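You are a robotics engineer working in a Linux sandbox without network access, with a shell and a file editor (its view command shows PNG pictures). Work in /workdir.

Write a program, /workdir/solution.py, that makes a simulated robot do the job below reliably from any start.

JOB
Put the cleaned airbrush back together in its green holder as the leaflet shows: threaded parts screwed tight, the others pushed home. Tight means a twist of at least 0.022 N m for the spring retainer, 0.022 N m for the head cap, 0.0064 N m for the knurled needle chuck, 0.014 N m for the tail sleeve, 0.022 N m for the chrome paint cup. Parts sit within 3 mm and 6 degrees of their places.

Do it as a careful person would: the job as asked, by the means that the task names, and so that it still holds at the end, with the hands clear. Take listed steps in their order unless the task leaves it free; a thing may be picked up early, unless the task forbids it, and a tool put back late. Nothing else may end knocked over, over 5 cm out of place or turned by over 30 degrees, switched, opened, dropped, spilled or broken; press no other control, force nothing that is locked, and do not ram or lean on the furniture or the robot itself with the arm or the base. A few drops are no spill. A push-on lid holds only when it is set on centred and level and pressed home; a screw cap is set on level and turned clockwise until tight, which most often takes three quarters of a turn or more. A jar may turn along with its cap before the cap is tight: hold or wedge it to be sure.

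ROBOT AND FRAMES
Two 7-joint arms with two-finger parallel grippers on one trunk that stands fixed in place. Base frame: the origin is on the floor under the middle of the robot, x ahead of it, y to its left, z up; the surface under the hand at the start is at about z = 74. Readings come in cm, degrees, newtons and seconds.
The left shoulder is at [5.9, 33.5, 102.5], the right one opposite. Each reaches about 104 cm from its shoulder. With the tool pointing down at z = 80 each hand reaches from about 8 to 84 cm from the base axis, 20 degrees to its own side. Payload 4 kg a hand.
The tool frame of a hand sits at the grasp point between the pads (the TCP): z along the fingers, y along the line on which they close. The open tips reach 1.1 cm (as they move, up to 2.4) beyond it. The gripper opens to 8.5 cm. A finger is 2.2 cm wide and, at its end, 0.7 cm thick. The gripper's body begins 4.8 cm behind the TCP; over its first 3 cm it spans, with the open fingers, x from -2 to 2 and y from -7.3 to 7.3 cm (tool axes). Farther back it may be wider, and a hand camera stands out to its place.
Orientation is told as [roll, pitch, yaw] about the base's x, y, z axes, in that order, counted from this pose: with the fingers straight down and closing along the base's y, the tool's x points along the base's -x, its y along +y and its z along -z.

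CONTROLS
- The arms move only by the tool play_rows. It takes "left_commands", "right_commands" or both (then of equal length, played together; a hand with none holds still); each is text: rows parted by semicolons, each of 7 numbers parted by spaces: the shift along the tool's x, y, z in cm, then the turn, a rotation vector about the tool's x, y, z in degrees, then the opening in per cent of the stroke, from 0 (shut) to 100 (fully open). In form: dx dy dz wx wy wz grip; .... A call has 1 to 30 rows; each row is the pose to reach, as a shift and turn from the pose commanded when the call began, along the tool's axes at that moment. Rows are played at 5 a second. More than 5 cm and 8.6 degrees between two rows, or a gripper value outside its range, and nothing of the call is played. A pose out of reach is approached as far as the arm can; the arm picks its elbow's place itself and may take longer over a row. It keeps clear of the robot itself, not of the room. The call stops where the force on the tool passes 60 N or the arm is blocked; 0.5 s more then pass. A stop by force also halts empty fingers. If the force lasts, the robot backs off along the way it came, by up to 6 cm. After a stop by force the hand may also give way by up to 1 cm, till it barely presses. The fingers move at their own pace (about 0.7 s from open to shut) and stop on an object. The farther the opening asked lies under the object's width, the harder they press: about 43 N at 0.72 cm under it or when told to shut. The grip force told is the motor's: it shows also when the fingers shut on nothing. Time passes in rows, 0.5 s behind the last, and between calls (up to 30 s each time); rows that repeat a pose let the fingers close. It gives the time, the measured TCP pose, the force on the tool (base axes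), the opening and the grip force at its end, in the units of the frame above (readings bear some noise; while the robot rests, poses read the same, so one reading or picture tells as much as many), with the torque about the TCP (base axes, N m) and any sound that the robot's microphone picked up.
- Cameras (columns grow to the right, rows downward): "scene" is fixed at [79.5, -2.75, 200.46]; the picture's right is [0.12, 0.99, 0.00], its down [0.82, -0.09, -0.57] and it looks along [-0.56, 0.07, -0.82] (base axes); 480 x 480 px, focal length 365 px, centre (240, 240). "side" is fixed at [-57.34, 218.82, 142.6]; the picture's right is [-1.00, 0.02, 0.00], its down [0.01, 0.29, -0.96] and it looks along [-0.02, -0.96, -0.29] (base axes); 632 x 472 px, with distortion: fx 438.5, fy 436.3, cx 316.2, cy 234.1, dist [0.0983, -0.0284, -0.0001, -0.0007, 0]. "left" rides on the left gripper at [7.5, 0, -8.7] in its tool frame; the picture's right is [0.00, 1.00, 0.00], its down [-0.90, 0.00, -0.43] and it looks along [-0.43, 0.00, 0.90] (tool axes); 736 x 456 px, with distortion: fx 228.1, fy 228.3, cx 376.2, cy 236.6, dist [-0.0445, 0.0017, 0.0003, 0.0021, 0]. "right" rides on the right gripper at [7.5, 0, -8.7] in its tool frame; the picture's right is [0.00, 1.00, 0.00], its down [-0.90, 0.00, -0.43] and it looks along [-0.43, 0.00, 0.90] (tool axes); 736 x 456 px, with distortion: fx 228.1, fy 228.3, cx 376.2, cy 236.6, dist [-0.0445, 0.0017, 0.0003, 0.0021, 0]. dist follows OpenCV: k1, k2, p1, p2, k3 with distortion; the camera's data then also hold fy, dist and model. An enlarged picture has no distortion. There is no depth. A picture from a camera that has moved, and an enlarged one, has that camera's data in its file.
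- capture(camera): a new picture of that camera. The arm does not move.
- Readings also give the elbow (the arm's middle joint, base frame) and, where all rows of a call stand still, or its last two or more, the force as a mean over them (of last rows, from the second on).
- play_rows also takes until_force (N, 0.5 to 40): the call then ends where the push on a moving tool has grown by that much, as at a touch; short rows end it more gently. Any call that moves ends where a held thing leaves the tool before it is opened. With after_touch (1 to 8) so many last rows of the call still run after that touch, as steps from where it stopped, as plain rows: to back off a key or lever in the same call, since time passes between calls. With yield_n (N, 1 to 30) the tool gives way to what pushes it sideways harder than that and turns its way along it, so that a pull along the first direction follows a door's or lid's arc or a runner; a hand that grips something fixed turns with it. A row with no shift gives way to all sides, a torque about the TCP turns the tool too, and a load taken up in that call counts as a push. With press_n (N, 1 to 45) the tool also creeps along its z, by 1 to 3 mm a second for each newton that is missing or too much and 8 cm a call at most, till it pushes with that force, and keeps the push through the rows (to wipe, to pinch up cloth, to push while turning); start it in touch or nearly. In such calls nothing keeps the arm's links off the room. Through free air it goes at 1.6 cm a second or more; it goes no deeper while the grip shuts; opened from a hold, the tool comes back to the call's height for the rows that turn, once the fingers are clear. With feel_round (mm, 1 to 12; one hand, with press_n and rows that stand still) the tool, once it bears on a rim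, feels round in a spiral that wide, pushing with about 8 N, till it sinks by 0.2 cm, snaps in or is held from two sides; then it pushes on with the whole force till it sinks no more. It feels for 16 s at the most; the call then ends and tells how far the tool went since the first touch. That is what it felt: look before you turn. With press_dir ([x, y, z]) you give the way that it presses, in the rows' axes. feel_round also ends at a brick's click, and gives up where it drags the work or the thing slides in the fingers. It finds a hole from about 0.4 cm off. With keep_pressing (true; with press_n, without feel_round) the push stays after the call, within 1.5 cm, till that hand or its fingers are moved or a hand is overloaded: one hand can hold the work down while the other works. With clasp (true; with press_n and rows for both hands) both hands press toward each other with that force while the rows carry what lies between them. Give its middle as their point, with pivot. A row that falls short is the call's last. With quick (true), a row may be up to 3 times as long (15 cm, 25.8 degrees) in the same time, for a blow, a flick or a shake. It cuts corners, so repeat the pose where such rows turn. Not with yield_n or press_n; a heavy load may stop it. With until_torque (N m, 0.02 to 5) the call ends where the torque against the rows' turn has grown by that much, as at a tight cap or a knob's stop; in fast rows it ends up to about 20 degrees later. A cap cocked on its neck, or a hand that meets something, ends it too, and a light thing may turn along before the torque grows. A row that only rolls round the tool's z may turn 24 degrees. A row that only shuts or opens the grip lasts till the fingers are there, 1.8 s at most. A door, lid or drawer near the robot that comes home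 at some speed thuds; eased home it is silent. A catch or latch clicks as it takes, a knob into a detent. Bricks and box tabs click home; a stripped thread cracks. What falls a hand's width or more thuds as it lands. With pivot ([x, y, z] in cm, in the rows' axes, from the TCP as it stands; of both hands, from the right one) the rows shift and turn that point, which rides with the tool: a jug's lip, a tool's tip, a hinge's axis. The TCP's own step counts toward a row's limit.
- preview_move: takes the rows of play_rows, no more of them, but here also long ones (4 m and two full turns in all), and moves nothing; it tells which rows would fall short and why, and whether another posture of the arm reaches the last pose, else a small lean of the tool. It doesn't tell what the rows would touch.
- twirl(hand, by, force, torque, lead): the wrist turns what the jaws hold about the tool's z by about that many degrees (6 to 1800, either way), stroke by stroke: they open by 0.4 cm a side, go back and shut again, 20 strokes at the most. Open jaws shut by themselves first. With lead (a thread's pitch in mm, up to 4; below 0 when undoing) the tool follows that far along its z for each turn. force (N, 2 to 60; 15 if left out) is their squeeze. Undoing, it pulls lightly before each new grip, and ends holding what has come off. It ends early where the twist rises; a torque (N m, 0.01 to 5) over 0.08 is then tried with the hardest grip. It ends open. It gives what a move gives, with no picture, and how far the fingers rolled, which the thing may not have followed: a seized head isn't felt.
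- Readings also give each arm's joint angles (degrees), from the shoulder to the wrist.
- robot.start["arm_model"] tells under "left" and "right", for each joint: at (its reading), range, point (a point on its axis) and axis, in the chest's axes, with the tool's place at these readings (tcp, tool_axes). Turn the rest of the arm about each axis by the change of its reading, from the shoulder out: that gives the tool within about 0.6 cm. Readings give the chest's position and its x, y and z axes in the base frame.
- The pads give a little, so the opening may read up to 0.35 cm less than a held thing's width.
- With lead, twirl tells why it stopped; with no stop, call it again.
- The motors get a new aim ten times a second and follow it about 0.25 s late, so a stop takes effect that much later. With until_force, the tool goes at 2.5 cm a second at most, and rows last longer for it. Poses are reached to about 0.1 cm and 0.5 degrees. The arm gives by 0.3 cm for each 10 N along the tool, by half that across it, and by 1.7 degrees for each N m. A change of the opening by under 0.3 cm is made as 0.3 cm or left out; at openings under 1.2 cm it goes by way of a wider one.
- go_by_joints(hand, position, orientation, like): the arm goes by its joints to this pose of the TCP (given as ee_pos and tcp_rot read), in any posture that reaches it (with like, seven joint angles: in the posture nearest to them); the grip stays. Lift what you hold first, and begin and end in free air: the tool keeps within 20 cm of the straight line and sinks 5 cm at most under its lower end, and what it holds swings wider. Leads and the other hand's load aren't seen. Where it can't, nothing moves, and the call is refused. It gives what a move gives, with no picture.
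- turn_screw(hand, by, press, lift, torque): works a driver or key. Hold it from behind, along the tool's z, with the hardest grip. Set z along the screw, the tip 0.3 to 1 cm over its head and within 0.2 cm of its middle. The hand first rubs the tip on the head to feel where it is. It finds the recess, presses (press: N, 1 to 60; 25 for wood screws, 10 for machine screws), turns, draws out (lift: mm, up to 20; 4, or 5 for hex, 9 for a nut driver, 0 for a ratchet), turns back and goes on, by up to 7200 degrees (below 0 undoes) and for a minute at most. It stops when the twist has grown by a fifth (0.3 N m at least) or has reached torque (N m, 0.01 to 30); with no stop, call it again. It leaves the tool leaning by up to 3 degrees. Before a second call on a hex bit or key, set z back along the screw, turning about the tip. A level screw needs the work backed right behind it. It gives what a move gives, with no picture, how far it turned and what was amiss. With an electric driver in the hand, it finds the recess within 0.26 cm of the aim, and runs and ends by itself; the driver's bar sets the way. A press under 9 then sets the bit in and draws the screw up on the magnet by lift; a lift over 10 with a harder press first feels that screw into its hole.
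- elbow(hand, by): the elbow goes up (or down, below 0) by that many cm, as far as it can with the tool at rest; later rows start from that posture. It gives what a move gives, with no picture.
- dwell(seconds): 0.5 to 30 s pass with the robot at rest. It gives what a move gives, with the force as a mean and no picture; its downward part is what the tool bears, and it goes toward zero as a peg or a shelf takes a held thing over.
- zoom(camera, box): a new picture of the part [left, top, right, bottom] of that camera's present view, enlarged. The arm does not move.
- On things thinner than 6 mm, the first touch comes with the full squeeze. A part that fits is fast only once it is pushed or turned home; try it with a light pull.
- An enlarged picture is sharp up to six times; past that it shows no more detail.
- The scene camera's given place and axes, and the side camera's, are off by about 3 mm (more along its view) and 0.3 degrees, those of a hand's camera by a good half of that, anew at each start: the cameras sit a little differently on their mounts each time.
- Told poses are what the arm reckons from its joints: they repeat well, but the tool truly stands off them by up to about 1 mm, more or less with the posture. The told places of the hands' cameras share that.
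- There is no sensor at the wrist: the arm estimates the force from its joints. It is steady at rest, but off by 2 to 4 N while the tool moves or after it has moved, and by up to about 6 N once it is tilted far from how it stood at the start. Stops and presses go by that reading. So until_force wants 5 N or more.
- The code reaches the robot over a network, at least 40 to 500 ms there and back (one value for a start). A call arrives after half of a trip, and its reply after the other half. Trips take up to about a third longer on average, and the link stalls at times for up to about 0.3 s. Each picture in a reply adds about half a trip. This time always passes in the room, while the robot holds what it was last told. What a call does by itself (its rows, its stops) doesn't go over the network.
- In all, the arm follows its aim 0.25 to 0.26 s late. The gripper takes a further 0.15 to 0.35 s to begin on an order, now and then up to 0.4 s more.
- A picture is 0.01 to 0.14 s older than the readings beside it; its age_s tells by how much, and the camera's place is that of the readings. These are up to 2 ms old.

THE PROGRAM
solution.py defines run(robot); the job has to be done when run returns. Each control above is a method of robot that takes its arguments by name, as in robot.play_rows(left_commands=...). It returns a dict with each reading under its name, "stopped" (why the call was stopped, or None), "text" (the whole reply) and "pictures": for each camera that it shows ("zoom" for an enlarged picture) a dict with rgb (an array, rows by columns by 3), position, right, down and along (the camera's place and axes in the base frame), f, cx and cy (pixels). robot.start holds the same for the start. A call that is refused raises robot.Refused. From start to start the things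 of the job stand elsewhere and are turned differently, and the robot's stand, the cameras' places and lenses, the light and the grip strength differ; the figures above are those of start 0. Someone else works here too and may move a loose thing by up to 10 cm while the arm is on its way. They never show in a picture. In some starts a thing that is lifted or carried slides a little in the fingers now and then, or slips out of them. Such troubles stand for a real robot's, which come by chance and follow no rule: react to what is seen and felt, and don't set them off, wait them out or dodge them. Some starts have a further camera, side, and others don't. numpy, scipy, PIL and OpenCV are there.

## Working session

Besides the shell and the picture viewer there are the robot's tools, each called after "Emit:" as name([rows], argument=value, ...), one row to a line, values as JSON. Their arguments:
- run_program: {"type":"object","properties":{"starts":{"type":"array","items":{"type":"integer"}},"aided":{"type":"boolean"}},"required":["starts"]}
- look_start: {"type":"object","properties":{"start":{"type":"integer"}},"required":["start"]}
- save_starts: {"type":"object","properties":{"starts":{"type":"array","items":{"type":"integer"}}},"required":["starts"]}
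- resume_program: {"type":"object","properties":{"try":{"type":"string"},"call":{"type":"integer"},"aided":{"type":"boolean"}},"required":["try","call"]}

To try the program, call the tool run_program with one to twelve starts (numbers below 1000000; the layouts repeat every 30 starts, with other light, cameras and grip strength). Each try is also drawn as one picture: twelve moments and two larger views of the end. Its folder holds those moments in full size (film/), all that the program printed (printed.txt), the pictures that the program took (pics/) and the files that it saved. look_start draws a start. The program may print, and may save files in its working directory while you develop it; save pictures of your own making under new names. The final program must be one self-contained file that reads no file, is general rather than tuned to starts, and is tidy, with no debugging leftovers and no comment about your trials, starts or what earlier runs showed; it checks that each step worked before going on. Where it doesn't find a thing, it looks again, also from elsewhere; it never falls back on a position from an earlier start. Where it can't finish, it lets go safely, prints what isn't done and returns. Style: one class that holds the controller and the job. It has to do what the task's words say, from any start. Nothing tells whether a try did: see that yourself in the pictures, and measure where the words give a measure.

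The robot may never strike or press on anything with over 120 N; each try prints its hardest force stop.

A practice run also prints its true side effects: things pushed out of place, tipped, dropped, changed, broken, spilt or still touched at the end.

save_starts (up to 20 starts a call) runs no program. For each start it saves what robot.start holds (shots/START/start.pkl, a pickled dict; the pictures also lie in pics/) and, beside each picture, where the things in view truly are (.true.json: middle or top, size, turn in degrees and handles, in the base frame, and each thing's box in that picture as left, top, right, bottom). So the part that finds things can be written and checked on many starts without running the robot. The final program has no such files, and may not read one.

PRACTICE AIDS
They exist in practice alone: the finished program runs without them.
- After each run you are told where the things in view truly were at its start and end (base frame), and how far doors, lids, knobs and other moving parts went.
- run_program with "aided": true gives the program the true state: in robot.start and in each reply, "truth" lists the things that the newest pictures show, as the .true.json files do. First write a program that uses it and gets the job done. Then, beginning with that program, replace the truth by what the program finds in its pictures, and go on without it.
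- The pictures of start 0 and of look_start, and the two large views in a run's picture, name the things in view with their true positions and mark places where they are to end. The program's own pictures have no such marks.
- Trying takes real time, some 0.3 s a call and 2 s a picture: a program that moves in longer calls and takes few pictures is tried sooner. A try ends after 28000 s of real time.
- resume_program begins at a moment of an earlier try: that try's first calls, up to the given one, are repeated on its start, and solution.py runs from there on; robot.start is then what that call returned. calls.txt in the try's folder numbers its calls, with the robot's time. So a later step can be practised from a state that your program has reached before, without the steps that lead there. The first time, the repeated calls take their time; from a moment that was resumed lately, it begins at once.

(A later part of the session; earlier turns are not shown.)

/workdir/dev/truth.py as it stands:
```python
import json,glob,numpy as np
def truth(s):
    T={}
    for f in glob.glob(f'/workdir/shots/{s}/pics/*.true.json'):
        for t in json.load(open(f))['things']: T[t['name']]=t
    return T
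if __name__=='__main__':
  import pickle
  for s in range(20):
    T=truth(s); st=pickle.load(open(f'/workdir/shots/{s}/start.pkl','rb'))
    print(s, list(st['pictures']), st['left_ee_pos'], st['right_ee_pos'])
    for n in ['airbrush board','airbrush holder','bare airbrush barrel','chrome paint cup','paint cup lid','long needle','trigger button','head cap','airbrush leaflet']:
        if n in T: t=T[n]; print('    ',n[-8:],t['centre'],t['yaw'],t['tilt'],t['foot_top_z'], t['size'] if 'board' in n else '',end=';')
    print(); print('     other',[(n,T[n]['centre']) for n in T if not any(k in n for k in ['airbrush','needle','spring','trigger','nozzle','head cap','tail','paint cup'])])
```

```bash
cd /workdir && cat src/30_survey.py dev/mk.sh dev/dbg.py dev/consts.py dev/off.py dev/srch.py; cat dev/e1.py
```

```text
    # ----------------------------------------------------------- finding things

    def on_board(self, u, v, height=0.0):
        origin, axes = self.board
        return origin + np.stack(np.broadcast_arrays(u, v, height), axis=-1) @ axes.T

    def board_place(self, point):
        origin, axes = self.board
        return (point - origin) @ axes

    def ground(self, points):
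        """The height of what lies under these points: the board or the table."""
        over = np.all(np.abs(self.board_place(points)[..., :2]) < BOARD_SIZE / 2, axis=-1)
        return np.where(over, BOARD_TOP, TABLE_TOP)

    def flattened(self, view, points):
        """The colours that a view shows at a grid of points; black where it shows none."""
        return cv2.remap(view["rgb"], self.project(view, points).astype(np.float32), None, cv2.INTER_LINEAR).astype(np.float32)

    def find_mat(self, views):
        """The board's rough pose, from the blue mat on it."""
        xs, ys = np.meshgrid(np.arange(15, 85, 0.25), np.arange(-65, 65, 0.25))
        points = np.stack([xs, ys, np.full_like(xs, BOARD_TOP)], axis=-1)
        plans = [self.flattened(view, points) for view in views]
        blue = np.any([plan[..., 2] - plan[..., 0] > 0.05 * plan.sum(axis=-1) + 6 for plan in plans], axis=0)
        patches, count = ndimage.label(ndimage.binary_opening(blue, iterations=3))
        if not count:
            return None
        mat = points[patches == np.bincount(patches.ravel())[1:].argmax() + 1]
        middle, size, angle = cv2.minAreaRect(mat[:, :2].astype(np.float32))
        if np.abs(sorted(size) - MAT_SIZE[:2]).max() > 2.5:
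            return None
        axes = turn(Z, (angle + 90 * (size[0] > size[1]) + 90) % 180 - 90)
        return np.r_[middle, BOARD_TOP] - axes @ MAT_MIDDLE, axes

    def find_board(self):
        for ahead in (36, 48, 28):
            for hand in HANDS:
                self.travel(hand, [ahead, 24 * SIDE[hand], 104], TOOL_DOWN)
            self.board = self.find_mat([self.look(hand) for hand in HANDS])
            if self.board:
                break
        else:
            raise Trouble("the board is not to be seen")
        for hand in HANDS:
            self.go_home(hand)
            self.calibrate(hand)
        self.loose = {name: (self.on_board(*STANDS[name][0]), UPRIGHT) for name in STANDS}

    def go_home(self, hand, aside=17):
        self.travel(hand, self.on_board(2, aside * SIDE[hand], 29), TOOL_DOWN)

    def overview(self):
        """A picture of each half of the board, from which the board's own pose is renewed."""
        for hand in HANDS:
            self.go_home(hand)
        views = [self.look(hand, self.on_board(-3, 15 * SIDE[hand]), 2.1) for hand in HANDS]
        model = FIXTURES + [block(MAT_MIDDLE, MAT_SIZE)]
        at, axes, score = self.fit(views, model, *self.board, [2 * X, 2 * Y], [2 * Z])
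        if score > 0.25:
            self.board = at, axes
        return views

    def scenery(self, without=(), drawn=False):
        """The pieces of everything whose place is known."""
        pieces = placed(FIXTURES, *self.board, drawn)
        for name, pose in self.loose.items():
            if name not in without:
                pieces += placed(self.model(name), *pose, drawn)
        return pieces

    def model(self, name):
        return MODELS[name]

    def oddness(self, view, places, known):
        """How far the colour at each place of the board's plane is from that of the bare mat, wood or table."""
        points = self.on_board(places[..., 0], places[..., 1])
        plan = np.log(cv2.GaussianBlur(self.flattened(view, points), (0, 0), 0.7) + 20)
        covered = np.zeros(view["rgb"].shape, np.uint8)
        for piece in known:
            cv2.fillPoly(covered, [cv2.convexHull(np.round(self.project(view, skin([piece], 0.15))).astype(np.int32))], (1, 1, 1))
        free = self.flattened(dict(view, rgb=1 - cv2.dilate(covered, np.ones((7, 7), np.uint8))), points)[..., 0] > 0
        mat = np.all(np.abs(places - MAT_MIDDLE[:2]) < MAT_SIZE[:2] / 2, axis=-1)
        board = np.all(np.abs(places) < BOARD_SIZE / 2, axis=-1)
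        free &= ~np.all(np.abs(places - LABEL_MIDDLE) < LABEL_SIZE / 2, axis=-1)
        odd = np.full(free.shape, np.inf)
        for region in (mat, board & ~mat, ~board):
            plain = np.median(plan[region & free], axis=0)
            bare = (region & free & (np.linalg.norm(plan - plain, axis=-1) < 0.45))[..., None].astype(np.float32)
            shade = cv2.GaussianBlur((plan - plain) * bare, (0, 0), 15) / (cv2.GaussianBlur(bare, (0, 0), 15)[..., None] + 0.02)
            near = ndimage.binary_dilation(region, iterations=3)
            odd[near] = np.minimum(odd, np.linalg.norm(plan - plain - shade, axis=-1))[near]
        return np.clip(odd - 0.2, 0, 0.4) / 0.4 * free

    def odd_spots(self, view, hand, size, known):
        """Places on a hand's half where something of about this size stands out, with how plainly it does."""
        places = np.stack(np.meshgrid(np.arange(-21, 15.5, 0.2), np.arange(-5, 39, 0.2) * SIDE[hand], indexing="ij"), axis=-1)
        strength = cv2.GaussianBlur(self.oddness(view, places, known), (0, 0), max(1.5, size * 1.4))
        peaks = (strength == ndimage.maximum_filter(strength, int(6 * size) + 3)) & (strength > 0.1)
        return [(strength[k], self.on_board(*places[k]), view) for k in map(tuple, np.argwhere(peaks))]

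    def resting_poses(self, name, spot, eye):
        """The ways in which a thing may lie so that it shows at this spot."""
        if name == "holder":
            attitudes = [turn(Z, yaw) for yaw in range(0, 360, 5)]
        elif name == "barrel":
            attitudes = [turn(Z, yaw) @ turn(Y, 90) for yaw in range(0, 360, 6)]
        else:
            tilts = {"cup": (0, 69, 94, 180), "lid": (0, 18, 40, 65, 90, 128, 155, 180)}.get(name, (0, 80, 95, 180))
            attitudes = [turn(Z, yaw) @ turn(Y, tilt) for tilt in tilts
                         for yaw in np.arange(0, 360, 14 / (np.sin(np.radians(tilt)) + 0.01))]
        outside, poses = skin(MODELS[name]), []
        for axes in attitudes:
            points = outside @ axes.T
            middle = points.mean(axis=0) if name != "holder" else 1.6 * Z
            height = self.ground(spot) + middle[2] - points[:, 2].min()
            poses.append((spot + (eye - spot) * (height - spot[2]) / (eye - spot)[2] - middle, axes))
        return poses

    def search(self, name, views):
        """The likely poses of a thing anywhere in the overview, the likeliest first."""
        size = min(np.ptp(skin(MODELS[name]), axis=0).max(), 11 if name == "holder" else 3)
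        known = self.scenery(without=[name])
        spots = [spot for hand, view in zip(HANDS, views) for spot in self.odd_spots(view, hand, size, known)]
        turns = [10 * Z] if name in ("holder", "barrel") else [10 * X, 10 * Y, 10 * Z]
        reach = {"holder": 3.0, "barrel": 3.0}.get(name, 1.3)
        found = []
        for _, spot, view in sorted(spots, key=lambda spot: -spot[0])[:2 if name == "holder" else 6]:
            guesses = self.resting_poses(name, spot, view["place"])
            found.append(self.fit([view], MODELS[name], *guesses[0], [reach * X, reach * Y], turns, guesses))
        return sorted(found, key=lambda option: -option[2])
#!/bin/bash
cd /workdir; cat src/[0-8]*.py dev/consts.py dev/dbg.py "$@" > solution.py; python3 -m py_compile solution.py

import pickle, sys, types
np.set_printoptions(precision=2, suppress=True, linewidth=200)
_START = pickle.load(open('/workdir/shots/7/start.pkl', 'rb')) if False else None
class Dev(AirbrushJob):
    ncall = 0
    def __init__(s, robot):
        if 'arm_model' not in robot.start: robot.start['arm_model'] = ARM_MODEL
        robot.start.setdefault('pictures', {})
        for h in HANDS:
            if h not in robot.start['pictures']:
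                robot.start['pictures'][h] = dict(LENS, rgb=np.zeros((456, 736, 3), np.uint8))
        s.truth = {}
        super().__init__(robot)
    def call(s, control, **kw):
        r = super().call(control, **kw); s.ncall += 1
        for t in r.get('truth', []): s.truth[t['name']] = t
        if control not in ('zoom', 'capture'):
            out = [l for l in r['text'].split('\n') if l and not l.startswith(('t:', 'left_', 'right_', 'chest', 'left joints allow', 'right joints allow', 'stops so far', 'head pan')) and 'as was asked' not in l]
            if out: print('   >>', s.ncall, ' | '.join(out)[:300])
        return r
    def say(s, h, tag='', q=False):
        L = s.now; print(tag, '#%d' % s.ncall, h[0], L[h + '_ee_pos'], 'F', np.round(s.force(h), 1), 'T', L[h + '_ft_torque'], 'w', L[h + '_width'], round(L[h + '_finger_force']), *([L[h + '_tcp_rot'], np.round(L[h + '_joint angles'])] if q else []))
    def shot(s, h, P, times=6, name=None):
        v = s.look(h, P, times)
        if name:
            cv2.imwrite(name + '.png', v['rgb'][:, :, ::-1]); pickle.dump((v, dict(s.truth), {k: s.pose(k) for k in HANDS}), open(name + '.pkl', 'wb'))
        return v
    def tr(s, *names):
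        for n, t in s.truth.items():
            if any(k in n for k in names): print('      true', n, t['centre'], t['yaw'], t['tilt'])
ARM_MODEL = {'left': {'at': [41.68, 21.5, -6.81, 81.43, 2.57, 77.18, 131.4], 'range': [[-175.0, 175.0], [-126.0, 126.0], [-175.0, 175.0], [2.0, 145.0], [-175.0, 175.0], [-117.0, 117.0], [-175.0, 175.0]], 'point': [[6.0, 33.0, -12.84], [6.36, 33.4, 0.0], [12.54, 28.75, 19.57], [17.83, 23.2, 39.17], [30.8, 7.53, 34.59], [37.62, -0.23, 32.24], [37.62, -0.25, 15.5]], 'axis': [[0.0, 0.0, -1.0], [0.6649, 0.7469, 0.0], [0.2738, -0.2437, 0.9304], [0.7426, 0.6683, -0.0435], [0.6452, -0.7313, -0.2214], [0.7499, 0.6615, 0.0003], [0.0006, -0.0003, -1.0]], 'slides': [False, False, False, False, False, False, False], 'tcp': [37.63, -0.25, 1.29], 'tool_axes': [[-1.0, -0.0003, -0.0006], [-0.0003, 1.0, -0.0003], [0.0006, -0.0003, -1.0]]}, 'right': {'at': [39.15, 34.6, 81.74, 90.43, -34.27, 84.91, -135.67], 'range': [[-175.0, 175.0], [-126.0, 126.0], [-175.0, 175.0], [2.0, 145.0], [-175.0, 175.0], [-117.0, 117.0], [-175.0, 175.0]], 'point': [[6.0, -33.0, -12.84], [6.34, -33.42, 0.0], [16.01, -26.37, 17.32], [25.62, -18.43, 34.27], [40.83, -32.52, 32.09], [48.4, -39.87, 31.16], [48.4, -39.89, 14.41]], 'axis': [[0.0, 0.0, 1.0], [-0.6314, 0.7755, 0.0], [-0.4404, -0.3586, -0.8231], [0.5409, 0.6257, -0.562], [-0.7132, 0.6954, 0.0878], [0.698, 0.7161, -0.0013], [0.0002, 0.0017, 1.0]], 'slides': [False, False, False, False, False, False, False], 'tcp': [48.4, -39.91, 0.21], 'tool_axes': [[-1.0, -0.0011, 0.0002], [-0.0011, 1.0, -0.0017], [-0.0002, -0.0017, -1.0]]}}
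LENS = {'f': 228.1, 'fy': 228.3, 'cx': 376.2, 'cy': 236.6, 'dist': [-0.0445, 0.0017, 0.0003, 0.0021, 0.0]}
import glob, os, sys
os.chdir('/workdir'); sys.path.insert(0, 'dev')
exec(''.join(open(f).read() for f in sorted(glob.glob('src/[0-8]*.py')) + ['dev/consts.py', 'dev/dbg.py']))
from mont import mont
J = Dev(types.SimpleNamespace(start=pickle.load(open('shots/0/start.pkl', 'rb'))))
def load(f):
    v, T, P = pickle.load(open(f + '.pkl', 'rb'))
    if 'place' not in v: v = J.as_view('left', v); T = {t['name']: t for t in T}
    return v, T, P
def ray(v, px): return unit(v['axes'] @ np.r_[(np.array(px, float) - v['centre']) / v['focal'], 1])
def circles(v, base, axis, prof, scale=2, box=None, col=(0, 0, 255)):
    im = cv2.resize(v['rgb'][:, :, ::-1], None, fx=scale, fy=scale, interpolation=cv2.INTER_CUBIC); A = frame(axis, [0.3, 0.5, 0.81])
    t = np.radians(np.arange(0, 360, 10))
    for h, r in prof:
        for p in J.project(v, np.array(base) + A[:, 2] * h + r * (np.outer(np.cos(t), A[:, 0]) + np.outer(np.sin(t), A[:, 1]))):
            cv2.circle(im, tuple(int(round((x + .5) * scale - .5)) for x in p), 1, col, -1)
    return im if box is None else im[box[1] * scale:box[3] * scale, box[0] * scale:box[2] * scale]
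def rect(v, base, axis, h0, h1, r=1.0, ppc=200, grid=0.5):
    """picture laid on the plane through the axis that faces the camera; axis runs to the right"""
    axis = unit(axis); base = np.array(base, float); side = unit(np.cross(axis, v['place'] - base))
    hs = np.arange(h0, h1, 1 / ppc); rs = np.arange(-r, r, 1 / ppc)
    P = base + hs[None, :, None] * axis + rs[:, None, None] * side
    im = cv2.remap(v['rgb'][:, :, ::-1], J.project(v, P).astype(np.float32), None, cv2.INTER_CUBIC)
    for h in np.arange(np.ceil(h0 / .1) * .1, h1, .1):
        big = abs(h / grid - round(h / grid)) < 1e-3; x = int((h - h0) * ppc)
        cv2.line(im, (x, 0), (x, 14 if big else 6), (0, 255, 255)); cv2.line(im, (x, len(rs)), (x, len(rs) - (14 if big else 6)), (0, 255, 255))
        if big:
            cv2.putText(im, '%.1f' % h, (x - 10, 26), 0, .4, (0, 255, 255))
            for q in np.arange(-np.floor(r / .1) * .1, r, .1): cv2.circle(im, (x, int((q + r) * ppc)), 2 if abs(q / .5 - round(q / .5)) < 1e-3 else 1, (0, 0, 255), -1)
    return im
def overlay(v, model, scale=2, around=None, size=(360, 360), pixels=5):
    im = cv2.resize(v['rgb'][:, :, ::-1], None, fx=scale, fy=scale, interpolation=cv2.INTER_CUBIC)
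    pts, ang = J.drawing(v, model + v.get('hiding', []), pixels); sp = (J.project(v, pts) + .5) * scale - .5
    for p in sp: cv2.circle(im, tuple(int(round(x)) for x in p), 1, (0, 0, 255), -1)
    c = (sp.min(0) + sp.max(0)) / 2 if around is None else (J.project(v, around) + .5) * scale
    return cv2.getRectSubPix(im, size, tuple(map(float, c))) if size else im
def tru(T, name): return [t for n, t in T.items() if name in n][0]
exec(open('/workdir/dev/off.py').read())
import time
KEY={'holder':'holder','barrel':'barrel','cup':'chrome','lid':'cup lid'}
for run in sys.argv[1:]:
    V,T,J.board,_,J.mount=pickle.load(open(f'{run}/over.pkl','rb'))
    J.board=J.fit(V,FIXTURES+[block(MAT_MIDDLE,MAT_SIZE)],*J.board,[2*X,2*Y],[2*Z])[:2]
    J.loose={name:(J.on_board(*STANDS[name][0]),UPRIGHT) for name in STANDS}; print(run,'board err',J.board[0]-tru(T,'board')['centre'] if any('board' in n for n in T) else '')
    for n in ('holder','barrel','lid','cup'):
        t0=time.time(); F=J.search(n,V); t=tru(T,KEY[n]); J.loose[n]=F[0][:2]; o=skin(MODELS[n]); mid=(o.min(0)+o.max(0))/2
        print('   ',n,'%.1fs'%(time.time()-t0),'true yaw',t['yaw'],'tilt',t['tilt'],' | '.join('%s t%.0f y%.0f s%.2f'%(np.round(a+x@mid-t['centre'],1),angle_between(x[:,2],Z),np.degrees(np.arctan2(x[1,0],x[0,0])),s) for a,x,s in F[:3]))
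def run(robot):
    j = Dev(robot)
    for h in HANDS: j.bend_wrist_back(h)
    j.find_board(); b0 = j.board; V = j.overview()
    for v in V:
        for k in [k for k in v if isinstance(k, tuple)]: del v[k]
    pickle.dump((V, j.truth, j.board, j.loose, j.mount), open('over.pkl', 'wb'))
    print(b0[0], j.board[0], np.degrees(np.arctan2(j.board[1][1, 0], j.board[1][0, 0])).round(1), j.mount)
    if abs(j.board[0][0] - 42) < .6 and abs(j.board[0][1] + 11.5) < .6:
        T = lambda n: np.array([t for k, t in j.truth.items() if n in k][0]['centre']); h = L
        j.go_home(R, 35); j.set_opening(h, 8.5)
        for n, z, t in (('barrel', 86, 4), ('holder', 90, 3), ('chrome', 85, 6), ('cup lid', 85, 6)):
            P = T(n); j.move(h, j.aim[h][0] * [1, 1, 0] + Z * 93); j.move(h, [*P[:2], 93])
            for d in (-70, 0, 70):
                j.move(h, [*P[:2], z], turn(Z, d) @ TOOL_DOWN, rest=2); j.shot(h, P, t, f'p_{n.split()[-1]}_{d}')
```

View /workdir/start0/pics/000_scene.png

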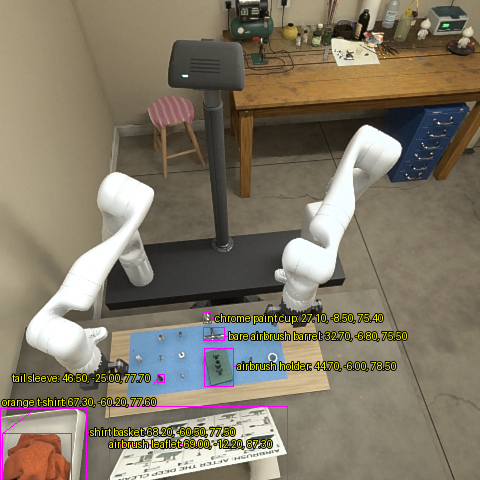

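```bash
cd /workdir && python3 dev/truth.py; ls runs | tail -30; cat dev/lib.py | head -150
```

```text
0 ['scene', 'right', 'left', 'side'] [43.33, 15.45, 106.24] [50.35, -35.91, 99.47]
     h holder [44.7, -6.0, 78.5] -172.0 0 [74.9, 82.2] ;     h barrel [32.7, -6.8, 75.5] 0.0 89 [74.7, 76.3] ;     aint cup [27.1, -8.5, 75.4] -174.0 94 [74.0, 76.9] ;      cup lid [30.4, 20.1, 75.8] -154.0 0 [74.9, 76.7] ;     g needle [39.5, -31.9, 80.8] -90.0 1 [74.9, 86.8] ;     r button [32.5, -18.0, 77.1] -90.0 0 [76.1, 78.1] ;     head cap [44.0, 5.0, 77.2] -90.0 0 [76.1, 78.4] ;      leaflet [69.0, -12.2, 87.3] -87.0 0 [74.0, 100.5] ;
     other [('orange t-shirt', [67.3, -60.2, 77.6]), ('shirt basket', [68.2, -60.5, 77.5])]
1 ['scene', 'right', 'left', 'side'] [48.04, 25.43, 102.97] [44.51, -11.42, 104.34]
     sh board [40.0, 3.5, 76.7] -91.0 0 [74.0, 79.4] [72.0, 28.0, 5.4];     h holder [41.8, 2.0, 78.5] -165.0 0 [74.9, 82.2] ;     h barrel [30.7, 3.5, 75.5] -1.0 89 [74.7, 76.3] ;     aint cup [37.7, 16.9, 76.0] -126.0 69 [74.2, 77.8] ;      cup lid [27.6, 16.8, 75.8] -146.0 0 [74.9, 76.7] ;     g needle [36.8, -21.8, 80.8] -91.0 1 [74.9, 86.8] ;     r button [30.2, -7.7, 77.1] -91.0 0 [76.1, 78.1] ;     head cap [42.3, 15.0, 77.2] -91.0 0 [76.1, 78.4] ;      leaflet [71.9, 2.7, 87.3] -85.0 0 [74.0, 100.5] ;
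     other []
2 ['scene', 'right', 'left', 'side'] [44.6, 11.06, 109.63] [47.19, -26.97, 101.62]
     sh board [46.6, -3.7, 76.7] -90.0 0 [74.0, 79.4] [72.0, 28.0, 5.4];     h holder [50.2, -6.7, 78.5] -44.0 0 [74.9, 82.2] ;     h barrel [37.3, -4.0, 75.5] 0.0 89 [74.7, 76.3] ;     aint cup [58.8, 8.6, 76.0] -101.0 69 [74.2, 77.8] ;      cup lid [55.4, 16.6, 75.8] -109.0 0 [74.9, 76.7] ;     g needle [44.1, -29.1, 80.8] -90.0 1 [74.9, 86.8] ;     r button [37.1, -15.2, 77.1] -90.0 0 [76.1, 78.1] ;     head cap [48.5, 7.8, 77.2] -90.0 0 [76.1, 78.4] ;      leaflet [75.1, -8.8, 87.3] -94.0 0 [74.0, 100.5] ;
     other []
3 ['scene', 'right', 'left', 'side'] [46.8, 27.62, 107.2] [45.25, -8.14, 110.18]
     sh board [42.0, 8.5, 76.7] -90.0 0 [74.0, 79.4] [72.0, 28.0, 5.4];     h holder [46.3, 8.5, 78.5] 168.0 0 [74.9, 82.2] ;     h barrel [32.7, 8.2, 75.5] 0.0 89 [74.7, 76.3] ;     aint cup [29.6, 1.4, 76.0] 19.0 69 [74.2, 77.8] ;      cup lid [25.8, 16.4, 75.4] -92.0 90 [73.4, 77.4] ;     g needle [39.4, -16.9, 80.8] -90.0 1 [74.9, 86.8] ;     r button [32.5, -3.0, 77.1] -90.0 0 [76.1, 78.1] ;     head cap [44.0, 20.0, 77.2] -90.0 0 [76.1, 78.4] ;      leaflet [70.4, 7.6, 87.3] -90.0 0 [74.0, 100.5] ;
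     other []
4 ['scene', 'right', 'left', 'side'] [45.37, 7.53, 107.72] [45.71, -29.46, 105.78]
     sh board [42.0, -6.5, 76.7] -90.0 0 [74.0, 79.4] [72.0, 28.0, 5.4];     h holder [47.1, -6.1, 78.5] 28.0 0 [74.9, 82.2] ;     h barrel [32.7, -6.8, 75.5] 0.0 89 [74.7, 76.3] ;     aint cup [29.7, 16.6, 76.0] 140.0 69 [74.2, 77.8] ;      cup lid [25.0, 8.0, 75.0] 67.0 128 [73.2, 76.9] ;     g needle [39.5, -31.9, 80.8] -90.0 1 [74.9, 86.8] ;     r button [32.5, -18.0, 77.1] -90.0 0 [76.1, 78.1] ;     head cap [44.0, 5.0, 77.2] -90.0 0 [76.1, 78.4] ;      leaflet [71.1, -7.5, 87.3] -83.0 0 [74.0, 100.5] ;
     other []
5 ['scene', 'right', 'left', 'side'] [44.22, 12.38, 107.43] [44.69, -30.97, 107.27]
     sh board [52.0, -6.5, 76.7] -90.0 0 [74.0, 79.4] [72.0, 28.0, 5.4];     h holder [54.7, -6.9, 78.5] -68.0 0 [74.9, 82.2] ;     h barrel [42.7, -6.8, 75.5] 0.0 89 [74.7, 76.3] ;     aint cup [59.6, 6.7, 76.0] -111.0 69 [74.2, 77.8] ;      cup lid [46.7, 14.0, 76.0] -154.0 16 [74.7, 77.4] ;     g needle [49.5, -31.9, 80.8] -90.0 1 [74.9, 86.8] ;     r button [42.5, -18.0, 77.1] -90.0 0 [76.1, 78.1] ;     head cap [54.0, 5.0, 77.2] -90.0 0 [76.1, 78.4] ;      leaflet [79.6, -0.9, 87.3] -96.0 0 [74.0, 100.5] ;
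     other []
6 ['scene', 'right', 'left', 'side'] [49.46, 22.67, 100.14] [51.09, -18.79, 102.79]
     sh board [49.8, 5.6, 76.7] -90.0 0 [74.0, 79.4] [72.0, 28.0, 5.4];     h holder [51.7, 3.7, 78.5] -45.0 0 [74.9, 82.2] ;     h barrel [40.6, 5.3, 75.5] 0.0 89 [74.7, 76.3] ;     aint cup [44.2, 29.3, 76.0] -107.0 69 [74.2, 77.8] ;      cup lid [39.5, -1.6, 75.8] 20.0 0 [74.9, 76.7] ;     g needle [47.4, -19.8, 80.8] -90.0 1 [74.9, 86.8] ;     r button [40.4, -6.0, 77.1] -90.0 0 [76.1, 78.1] ;     head cap [51.8, 17.1, 77.2] -90.0 0 [76.1, 78.4] ;      leaflet [76.1, 0.8, 87.3] -92.0 0 [74.0, 100.5] ;
     other []
7 ['scene', 'right', 'left', 'side'] [37.63, -0.24, 103.76] [48.44, -39.9, 102.7]
     sh board [42.0, -11.5, 76.7] -90.0 0 [74.0, 79.4] [72.0, 28.0, 5.4];     h holder [43.0, -11.5, 78.5] -90.0 0 [74.9, 82.2] ;     h barrel [32.7, -11.8, 75.5] 0.0 89 [74.7, 76.3] ;     aint cup [41.3, 6.8, 76.0] 75.0 69 [74.2, 77.8] ;      cup lid [53.5, -14.4, 75.8] -143.0 0 [74.9, 76.7] ;     g needle [39.5, -36.9, 80.8] -90.0 1 [74.9, 86.8] ;     r button [32.5, -23.0, 77.1] -90.0 0 [76.1, 78.1] ;     head cap [44.0, 0.0, 77.2] -90.0 0 [76.1, 78.4] ;      leaflet [70.2, -2.8, 87.3] -98.0 0 [74.0, 100.5] ;
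     other [('orange t-shirt', [67.3, -65.2, 77.6])]
8 ['scene', 'right', 'left', 'side'] [44.5, 11.86, 109.33] [52.86, -33.74, 99.49]
     h holder [43.0, -1.5, 78.5] -90.0 0 [74.9, 82.2] ;     h barrel [32.7, -1.8, 75.5] 0.0 89 [74.7, 76.3] ;     aint cup [33.0, 20.6, 76.0] 16.0 69 [74.2, 77.8] ;      cup lid [53.9, -0.5, 75.8] 91.0 0 [74.9, 76.7] ;     g needle [39.5, -26.9, 80.8] -90.0 1 [74.9, 86.8] ;     r button [32.5, -13.0, 77.1] -90.0 0 [76.1, 78.1] ;     head cap [44.0, 10.0, 77.2] -90.0 0 [76.1, 78.4] ;      leaflet [69.8, -8.6, 87.3] -94.0 0 [74.0, 100.5] ;
     other [('orange t-shirt', [67.3, -55.2, 77.6]), ('shirt basket', [68.2, -55.5, 77.5])]
9 ['scene', 'right', 'left', 'side'] [51.7, 16.63, 99.98] [46.57, -28.01, 104.32]
     sh board [52.0, -1.5, 76.7] -90.0 0 [74.0, 79.4] [72.0, 28.0, 5.4];     h holder [57.5, -2.3, 78.5] 45.0 0 [74.9, 82.2] ;     h barrel [42.7, -1.8, 75.5] 0.0 89 [74.7, 76.3] ;     aint cup [63.6, 13.4, 76.0] 162.0 69 [74.2, 77.8] ;      cup lid [38.2, 8.4, 75.8] -136.0 0 [74.9, 76.7] ;     g needle [49.5, -26.9, 80.8] -90.0 1 [74.9, 86.8] ;     r button [42.5, -13.0, 77.1] -90.0 0 [76.1, 78.1] ;     head cap [54.0, 10.0, 77.2] -90.0 0 [76.1, 78.4] ;      leaflet [80.9, -4.3, 87.3] -90.0 0 [74.0, 100.5] ;
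     other []
10 ['scene', 'right', 'left', 'side'] [52.03, 15.48, 103.78] [49.0, -23.75, 107.24]
     sh board [42.0, -1.5, 76.7] -90.0 0 [74.0, 79.4] [72.0, 28.0, 5.4];     h holder [45.8, -3.1, 78.5] 93.0 0 [74.9, 82.2] ;     h barrel [32.7, -1.8, 75.5] 0.0 89 [74.7, 76.3] ;     aint cup [37.7, 23.9, 76.0] 126.0 69 [74.2, 77.8] ;      cup lid [24.1, 12.6, 74.9] 173.0 180 [74.0, 75.8] ;     g needle [39.5, -26.9, 80.8] -90.0 1 [74.9, 86.8] ;     r button [32.5, -13.0, 77.1] -90.0 0 [76.1, 78.1] ;     head cap [44.0, 10.0, 77.2] -90.0 0 [76.1, 78.4] ;      leaflet [69.9, -3.7, 87.3] -98.0 0 [74.0, 100.5] ;
     other []
11 ['scene', 'right', 'left', 'side'] [43.95, 13.59, 108.4] [43.04, -16.16, 106.6]
     sh board [50.4, -3.2, 76.7] -91.0 0 [74.0, 79.4] [72.0, 28.0, 5.4];     h holder [50.1, 0.1, 78.5] 179.0 0 [74.9, 82.2] ;     h barrel [41.2, -3.3, 75.5] -1.0 89 [74.7, 76.3] ;     aint cup [47.6, 9.7, 76.0] -129.0 69 [74.2, 77.8] ;      cup lid [50.5, 18.0, 75.8] -80.0 0 [74.9, 76.7] ;     g needle [47.3, -28.6, 80.8] -91.0 1 [74.9, 86.8] ;     r button [40.7, -14.5, 77.1] -91.0 0 [76.1, 78.1] ;     head cap [52.7, 8.3, 77.2] -91.0 0 [76.1, 78.4] ;      leaflet [78.4, -2.4, 87.3] -94.0 0 [74.0, 100.5] ;
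     other []
12 ['scene', 'right', 'left', 'side'] [45.32, 7.81, 105.32] [45.19, -30.16, 103.96]
     sh board [52.0, -6.5, 76.7] -90.0 0 [74.0, 79.4] [72.0, 28.0, 5.4];     h holder [55.8, -5.3, 78.5] -131.0 0 [74.9, 82.2] ;     h barrel [42.7, -6.8, 75.5] 0.0 89 [74.7, 76.3] ;     aint cup [39.3, -17.9, 76.0] -36.0 69 [74.2, 77.8] ;      cup lid [38.5, 3.2, 75.8] 173.0 0 [74.9, 76.7] ;     g needle [49.5, -31.9, 80.8] -90.0 1 [74.9, 86.8] ;     r button [42.5, -18.0, 77.1] -90.0 0 [76.1, 78.1] ;     head cap [54.0, 5.0, 77.2] -90.0 0 [76.1, 78.4] ;      leaflet [80.5, -2.8, 87.3] -82.0 0 [74.0, 100.5] ;
     other []
13 ['scene', 'right', 'left', 'side'] [47.8, 25.88, 103.8] [43.89, -13.96, 105.08]
     sh board [41.4, 4.3, 76.7] -89.0 0 [74.0, 79.4] [72.0, 28.0, 5.4];     h holder [42.4, 4.4, 78.5] -89.0 0 [74.9, 82.2] ;     h barrel [32.1, 3.9, 75.5] 1.0 89 [74.7, 76.3] ;     aint cup [48.3, 22.2, 76.0] 26.0 69 [74.2, 77.8] ;      cup lid [29.1, 19.1, 75.8] -178.0 0 [74.9, 76.7] ;     g needle [39.2, -21.1, 80.8] -89.0 1 [74.9, 86.8] ;     r button [32.0, -7.3, 77.1] -89.0 0 [76.1, 78.1] ;     head cap [43.2, 15.9, 77.2] -89.0 0 [76.1, 78.4] ;      leaflet [69.8, 4.5, 87.3] -93.0 0 [74.0, 100.5] ;
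     other []
14 ['scene', 'right', 'left', 'side'] [50.81, 19.34, 102.85] [43.99, -13.35, 105.07]
     sh board [41.0, -0.6, 76.7] -88.0 0 [74.0, 79.4] [72.0, 28.0, 5.4];     h holder [47.7, 1.3, 78.5] -30.0 0 [74.9, 82.2] ;     h barrel [31.7, -1.1, 75.5] 2.0 89 [74.7, 76.3] ;     aint cup [39.0, 17.4, 76.0] 142.0 69 [74.2, 77.8] ;      cup lid [28.8, 23.0, 75.8] 25.0 0 [74.9, 76.7] ;     g needle [39.1, -26.1, 80.8] -88.0 1 [74.9, 86.8] ;     r button [31.8, -12.3, 77.1] -88.0 0 [76.1, 78.1] ;     head cap [42.6, 11.0, 77.2] -88.0 0 [76.1, 78.4] ;      leaflet [67.4, -11.7, 87.3] -90.0 0 [74.0, 100.5] ;
     other []
15 ['scene', 'right', 'left', 'side'] [44.1, 12.95, 107.23] [42.5, -17.46, 107.81]
     sh board [47.0, 3.5, 76.7] -90.0 0 [74.0, 79.4] [72.0, 28.0, 5.4];     h holder [47.7, 1.7, 78.5] 14.0 0 [74.9, 82.2] ;     h barrel [37.7, 3.2, 75.5] 0.0 89 [74.7, 76.3] ;     aint cup [55.9, 26.4, 76.0] 136.0 69 [74.2, 77.8] ;      cup lid [57.9, -3.3, 75.8] -144.0 0 [74.9, 76.7] ;     g needle [44.5, -21.9, 80.8] -90.0 1 [74.9, 86.8] ;     r button [37.5, -8.0, 77.1] -90.0 0 [76.1, 78.1] ;     head cap [49.0, 15.0, 77.2] -90.0 0 [76.1, 78.4] ;      leaflet [75.4, 10.1, 87.3] -88.0 0 [74.0, 100.5] ;
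     other []
16 ['scene', 'right', 'left', 'side'] [53.15, 11.45, 102.3] [46.31, -28.47, 108.3]
     sh board [40.2, -10.3, 76.7] -93.0 0 [74.0, 79.4] [72.0, 28.0, 5.4];     h holder [42.8, -8.8, 78.5] 132.0 0 [74.9, 82.2] ;     h barrel [31.0, -10.2, 75.5] -3.0 89 [74.7, 76.3] ;     aint cup [49.9, -18.3, 76.0] 134.0 69 [74.2, 77.8] ;      cup lid [51.1, 12.4, 75.8] -57.0 0 [74.9, 76.7] ;     g needle [36.5, -35.6, 80.8] -93.0 1 [74.9, 86.8] ;     r button [30.2, -21.4, 77.1] -93.0 0 [76.1, 78.1] ;     head cap [42.8, 1.1, 77.2] -93.0 0 [76.1, 78.4] ;      leaflet [71.2, -15.4, 87.3] -80.0 0 [74.0, 100.5] ;
     other []
17 ['scene', 'right', 'left', 'side'] [40.85, 21.29, 108.91] [49.55, -22.28, 99.87]
     sh board [52.0, 3.5, 76.7] -90.0 0 [74.0, 79.4] [72.0, 28.0, 5.4];     h holder [54.3, 1.2, 78.5] -168.0 0 [74.9, 82.2] ;     h barrel [42.7, 3.2, 75.5] 0.0 89 [74.7, 76.3] ;     aint cup [58.9, 23.7, 76.0] 168.0 69 [74.2, 77.8] ;      cup lid [51.1, 25.2, 75.8] 50.0 0 [74.9, 76.7] ;     g needle [49.5, -21.9, 80.8] -90.0 1 [74.9, 86.8] ;     r button [42.5, -8.0, 77.1] -90.0 0 [76.1, 78.1] ;     head cap [54.0, 15.0, 77.2] -90.0 0 [76.1, 78.4] ;      leaflet [80.5, -1.9, 87.3] -95.0 0 [74.0, 100.5] ;
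     other []
18 ['scene', 'right', 'left', 'side'] [52.21, 28.77, 99.81] [48.8, -23.96, 104.32]
     sh board [56.9, 0.6, 76.7] -90.0 0 [74.0, 79.4] [72.0, 28.0, 5.4];     h holder [59.4, 1.1, 78.5] -77.0 0 [74.9, 82.2] ;     h barrel [47.6, 0.3, 75.5] 0.0 89 [74.7, 76.3] ;     aint cup [64.4, 21.3, 76.0] -170.0 69 [74.2, 77.8] ;      cup lid [53.6, 18.4, 75.8] -17.0 0 [74.9, 76.7] ;     g needle [54.3, -24.9, 80.8] -90.0 1 [74.9, 86.8] ;     r button [47.4, -10.9, 77.1] -90.0 0 [76.1, 78.1] ;     head cap [58.9, 12.0, 77.2] -90.0 0 [76.1, 78.4] ;      leaflet [85.0, 2.8, 87.3] -94.0 0 [74.0, 100.5] ;
     other []
19 ['scene', 'right', 'left', 'side'] [48.64, 24.37, 103.08] [51.56, -17.24, 103.9]
     sh board [45.9, 1.6, 76.7] -89.0 0 [74.0, 79.4] [72.0, 28.0, 5.4];     h holder [50.7, 3.8, 78.5] -39.0 0 [74.9, 82.2] ;     h barrel [36.6, 1.1, 75.5] 1.0 89 [74.7, 76.3] ;     aint cup [36.0, 22.7, 76.0] 104.0 69 [74.2, 77.8] ;      cup lid [33.1, 9.3, 75.8] -10.0 0 [74.9, 76.7] ;     g needle [44.0, -23.9, 80.8] -89.0 1 [74.9, 86.8] ;     r button [36.7, -10.1, 77.1] -89.0 0 [76.1, 78.1] ;     head cap [47.6, 13.2, 77.2] -89.0 0 [76.1, 78.4] ;      leaflet [76.4, -6.6, 87.3] -101.0 0 [74.0, 100.5] ;
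     other []
024_start7
025_start7
026_start7
027_start7
028_start7
029_start7
030_start7
031_start7
032_start7
033_start7
034_start7
035_start7
036_start7
037_start7
038_start7
039_start7
040_start7
041_start7
042_start7
043_start7
044_start16
044_start2
044_start7
045_start0
045_start10
045_start12
045_start3
045_start4
045_start5
045_start7
import numpy as np, cv2, pickle
from scipy.spatial.transform import Rotation as Rot
R0 = np.diag([-1.0, 1.0, -1.0])
def rpy2R(r): return Rot.from_euler('xyz', r, degrees=True).as_matrix() @ R0
def R2rpy(R): return Rot.from_matrix(R @ R0.T).as_euler('xyz', degrees=True)
def unit(v):
    v = np.asarray(v, float); return v / np.linalg.norm(v)
def rot(axis, deg): return Rot.from_rotvec(unit(axis) * np.radians(deg)).as_matrix()
def extra(r):
    out = [l for l in r['text'].split('\n') if l and not l.startswith(('t:', 'left_', 'right_', 'chest', 'left joints allow', 'right joints allow', 'stops so far'))]
    return ' | '.join(out)
def tipz(w): return 1.05 + np.sqrt(5.7 ** 2 - (w / 2 - 0.535) ** 2) - 4.33
class B:
    def __init__(s, robot):
        s.r = robot; s.last = robot.start; s.cmd = {}; s.grip = {}
        for h in ('left', 'right'):
            s.cmd[h] = s.pose(h); s.grip[h] = min(100, s.last[h + '_width'] / 8.5 * 100)
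    def pose(s, h): return np.array(s.last[h + '_ee_pos'], float), rpy2R(s.last[h + '_tcp_rot'])
    def move(s, h, p, R=None, grip=None, step=4.0, astep=8.0, hold=0, **kw):
        p0, Ra = s.cmd[h]; p = np.array(p, float); R = Ra if R is None else R
        g = s.grip[h] if grip is None else grip
        rv = Rot.from_matrix(Ra.T @ R).as_rotvec(degrees=True)
        n = int(max(1, np.ceil(np.linalg.norm(p - p0) / step), np.ceil(np.linalg.norm(rv) / astep)))
        i = 0
        while i < n:
            m = min(30 - hold, n - i); pc, Rc = s.cmd[h]; rows = []
            for k in list(range(i + 1, i + m + 1)) + [i + m] * hold:
                pk = p0 + (p - p0) * k / n; Rk = Ra @ Rot.from_rotvec(rv * k / n, degrees=True).as_matrix()
                rows.append(' '.join('%.4f' % v for v in [*(Rc.T @ (pk - pc)), *Rot.from_matrix(Rc.T @ Rk).as_rotvec(degrees=True), g]))
            s.last = s.r.play_rows(**{h + '_commands': ';'.join(rows)}, **kw)
            s.cmd[h] = (pk, Rk); i += m; s.grip[h] = g
            ex = extra(s.last)
            if ex: print('   >>', ex)
            if s.last['stopped'] or 'out of reach' in s.last['text'] or kw.get('press_n') or kw.get('yield_n'):
                s.cmd[h] = s.pose(h)
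                if 'out of reach' in s.last['text'] or 'passed its limit' in s.last['text']: s.say(h, 'ABORT'); raise SystemError('abort')
                break
        return s.last
    def settle(s, h, p, R=None, tol=0.03, n=5):
        p = np.array(p, float); R = s.cmd[h][1] if R is None else R
        s.move(h, p, R, hold=1)
        for k in range(n):
            q, Q = s.pose(h); e = p - q
            if np.linalg.norm(e) < tol: break
            s.move(h, s.cmd[h][0] + e * 0.8, hold=1)
    def width(s, h, w, hold=0):
        s.move(h, s.cmd[h][0], grip=float(np.clip(w / 8.5 * 100, 0, 100)), hold=hold)
    def say(s, h, tag=''):
        L = s.last; print(tag, 't', L['t'], h, L[h + '_ee_pos'], L[h + '_tcp_rot'], 'F', L.get(h + '_mean force', L[h + '_wrist_force']), 'T', L[h + '_ft_torque'], 'w', L[h + '_width'], L[h + '_finger_force'], *(['q', L[h + '_joint angles']] if tag[:2] != 'dz' else []))
    def joints(s, h, p, R, like=None):
        kw = {} if like is None else {'like': list(like)}
        s.last = s.r.go_by_joints(hand=h, position=[float(v) for v in p], orientation=[float(v) for v in R2rpy(R)], **kw); s.cmd[h] = (np.array(p, float), R)
    def tr(s, *names):
        r = s.r.capture(camera='scene') if False else s.last
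        for t in r.get('truth', []):
            if any(n in t['name'] for n in names): print('      true', t['name'], t['centre'], t['yaw'], t['tilt'], t['foot_top_z'])
CAM_P = np.array([7.5, 0, -8.7]); CAM_A = unit([-0.431, 0, 0.902])
def project(c, P):
    d = np.asarray(P, float) - c['position']; z = d @ c['along']; x = d @ c['right'] / z; y = d @ c['down'] / z
    if 'dist' in c:
        k1, k2, p1, p2, k3 = c['dist']; r2 = x * x + y * y; k = 1 + k1 * r2 + k2 * r2 ** 2 + k3 * r2 ** 3
        x, y = x * k + 2 * p1 * x * y + p2 * (r2 + 2 * x * x), y * k + p1 * (r2 + 2 * y * y) + 2 * p2 * x * y
    return np.stack([c['cx'] + c['f'] * x, c['cy'] + c.get('fy', c['f']) * y], -1)
def camof(b, h):
    p, R = b.pose(h)
    c = dict(b.r.start['pictures'].get(h, dict(f=228.1, fy=228.3, cx=376.2, cy=236.6, dist=[-0.0445, 0.0017, 0.0003, 0.0021, 0])))
    c.update(position=p + R @ CAM_P, along=R @ CAM_A, right=R[:, 1], down=R @ np.cross(CAM_A, [0, 1, 0]))
    return c
def zoomat(b, h, P, times=6, name=None):
    u, v = project(camof(b, h), P); w, hh = 368 / times, 228 / times
    u = np.clip(u, w, 736 - w); v = np.clip(v, hh, 456 - hh)
    r = b.r.zoom(camera=h, box=[int(round(x)) for x in (u - w, v - hh, u + w, v + hh)]); z = r['pictures']['zoom']; b.last = {**b.last, 'truth': r.get('truth', [])}
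    if name:
        cv2.imwrite(name + '.png', z['rgb'][:, :, ::-1]); pickle.dump((z, r.get('truth'), b.pose(h)), open(name + '.pkl', 'wb'))
    return z
def frame(z, x):
    z = unit(z); x = unit(np.asarray(x, float) - z * (np.asarray(x, float) @ z)); return np.stack([x, np.cross(z, x), z], 1)
def things(r): return {t['name']: t for t in r['truth']} if isinstance(r['truth'], list) else r['truth']
```

```bash
cd /workdir && ls runs/043_start7 runs/030_start7 | head -60; cat dev/x.py | head -220; ls v | wc -l; ls v | tail -40
```

```text
runs/030_start7:
calls.txt
cap_held.pkl
cap_held.png
cap_in.pkl
cap_in.png
cap_pick.pkl
cap_pick.png
cap_s.pkl
cap_s.png
cap_w.pkl
cap_w.png
film
film.png
narrow.pkl
narrow.png
noz_free.pkl
noz_free.png
nozzle_in.pkl
nozzle_in.png
pics
printed.txt
solution.py

runs/043_start7:
calls.txt
film
film.png
pics
printed.txt
solution.py
u0.pkl
u0.png
u1.pkl
u1.png
u2.pkl
u2.png
u3.pkl
u3.png
u4.pkl
u4.png
u5.pkl
u5.png
u6.pkl
u6.png
u7.pkl
u7.png
u8.pkl
u8.png
L, R = 'left', 'right'
T4 = turn(X, -4); D = T4 @ Y; HOLE = np.array([33, -12.74, 82.5]) - Z * 0.12; W = frame(D, Z)
def leave(j, h=R, d=D, op=2.0, back=4):
    j.move(h, j.pose(h)[0]); j.set_opening(h, op); j.move(h, j.aim[h][0] - d * back, step=1); j.move(h, j.aim[h][0] - d * 3 + Z * 12)
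def pick(j, name, xy, top, hold, dia, h=R, grip=0):
    A = frame(-Z, -SIDE[h] * Y); z = top - hold + tip_reach(dia)
    j.travel(h, [*xy, 97], A); j.move(h, [*xy, z + 4], opening=dia + 1.2)
    j.settle(h, [*xy, z]); j.shot(h, [*xy, top - 1], 6, name + '_pick'); j.set_opening(h, grip); j.say(h, 'gripped')
    j.move(h, [*xy, z + 3], step=0.5); j.say(h, 'lifted'); j.shot(h, [*xy, top + 1], 6, name + '_held'); j.move(h, [*xy, 97]); j.tr(name)
def bring(j, name, P, h=R, A=W, at=HOLE):
    d = A[:, 2]
    j.travel(h, [max(P[0], 35), P[1] - d[1] * 5, 95], A, 80); j.move(h, P - d * 2 + Z * 3); j.settle(h, P, A); j.say(h, 'in line')
    j.shot(h, at, 6, name + '_w'); j.shot(OTHER[h], at, 4, name + '_s'); j.tr(name)
def creep(j, name, n, step=0.25, limit=18, h=R, d=D):
    f0 = j.force(h) @ d
    for k in range(n):
        j.move(h, j.aim[h][0] + d * step, step=0.1, rest=2); j.say(h, '%.2f' % (step * k + step))
        if f0 - j.force(h) @ d > limit: break
    j.shot(OTHER[h], j.pose(h)[0] + d * 3, 4, name + '_in'); j.tr(name)
def roll_of(j, h, A): return np.degrees(np.arctan2(*(j.pose(h)[1][:, 0] @ A)[[1, 0]]))
def screw(j, name, n, force, torque, h=R, A=W, at=HOLE - D, lead=0.7, more=0, shots=True):
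    for k in range(n):
        j.aim[h] = j.pose(h)
        j.move(h, None, turn(A[:, 2], -30) @ A, opening=j.width(h), swing=20, rest=1)
        t0 = j.now['t']; r = j.call('twirl', hand=h, by=60, force=force, torque=torque, lead=lead)
        t = [t for n_, t in j.truth.items() if name in n_][0]
        print('   ', k, 'dt %.1f' % (r['t'] - t0), 'roll %.0f' % roll_of(j, h, A), r[h + '_ee_pos'], r[h + '_width'], t['centre'], t['yaw'])
        if shots: j.shot(OTHER[h], at, 6, f'{name}{k:02d}')
        if 'stopped' in r['text']:
            if not more: break
            more -= 1
    j.aim[h] = j.pose(h); j.opening[h] = j.width(h)
FRONT = np.array([33, -5.25, 82.05]); WF = frame(-Y, Z)
def unsteady(j, h):
    j.set_opening(h, 3); j.move(h, j.aim[h][0] + Z * 4, step=1); j.move(h, j.aim[h][0] + Z * 10); j.travel(h, [40, 25 * SIDE[h], 100], frame(-Z, -SIDE[h] * Y))
def steady(j, h):
    j.travel(h, [33, -9.3, 97], frame(-Z, -SIDE[h] * Y)); j.move(h, [33, -9.3, 88], opening=3); j.settle(h, [33, -9.3, 83.9]); j.set_opening(h, 0); j.say(h, 'steady')
WR = frame(Y, Z)
def steady2(j, h, S):
    P = np.array([S[0], S[1] + 0.5, 83.9])
    j.travel(h, [*P[:2], 97], frame(-Z, -SIDE[h] * Y)); j.move(h, P + Z * 4, opening=3); j.settle(h, P); j.set_opening(h, 0); j.say(h, 'steady', 1)
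5
a.png
b.png
c.png
m1.png
m2.png
```

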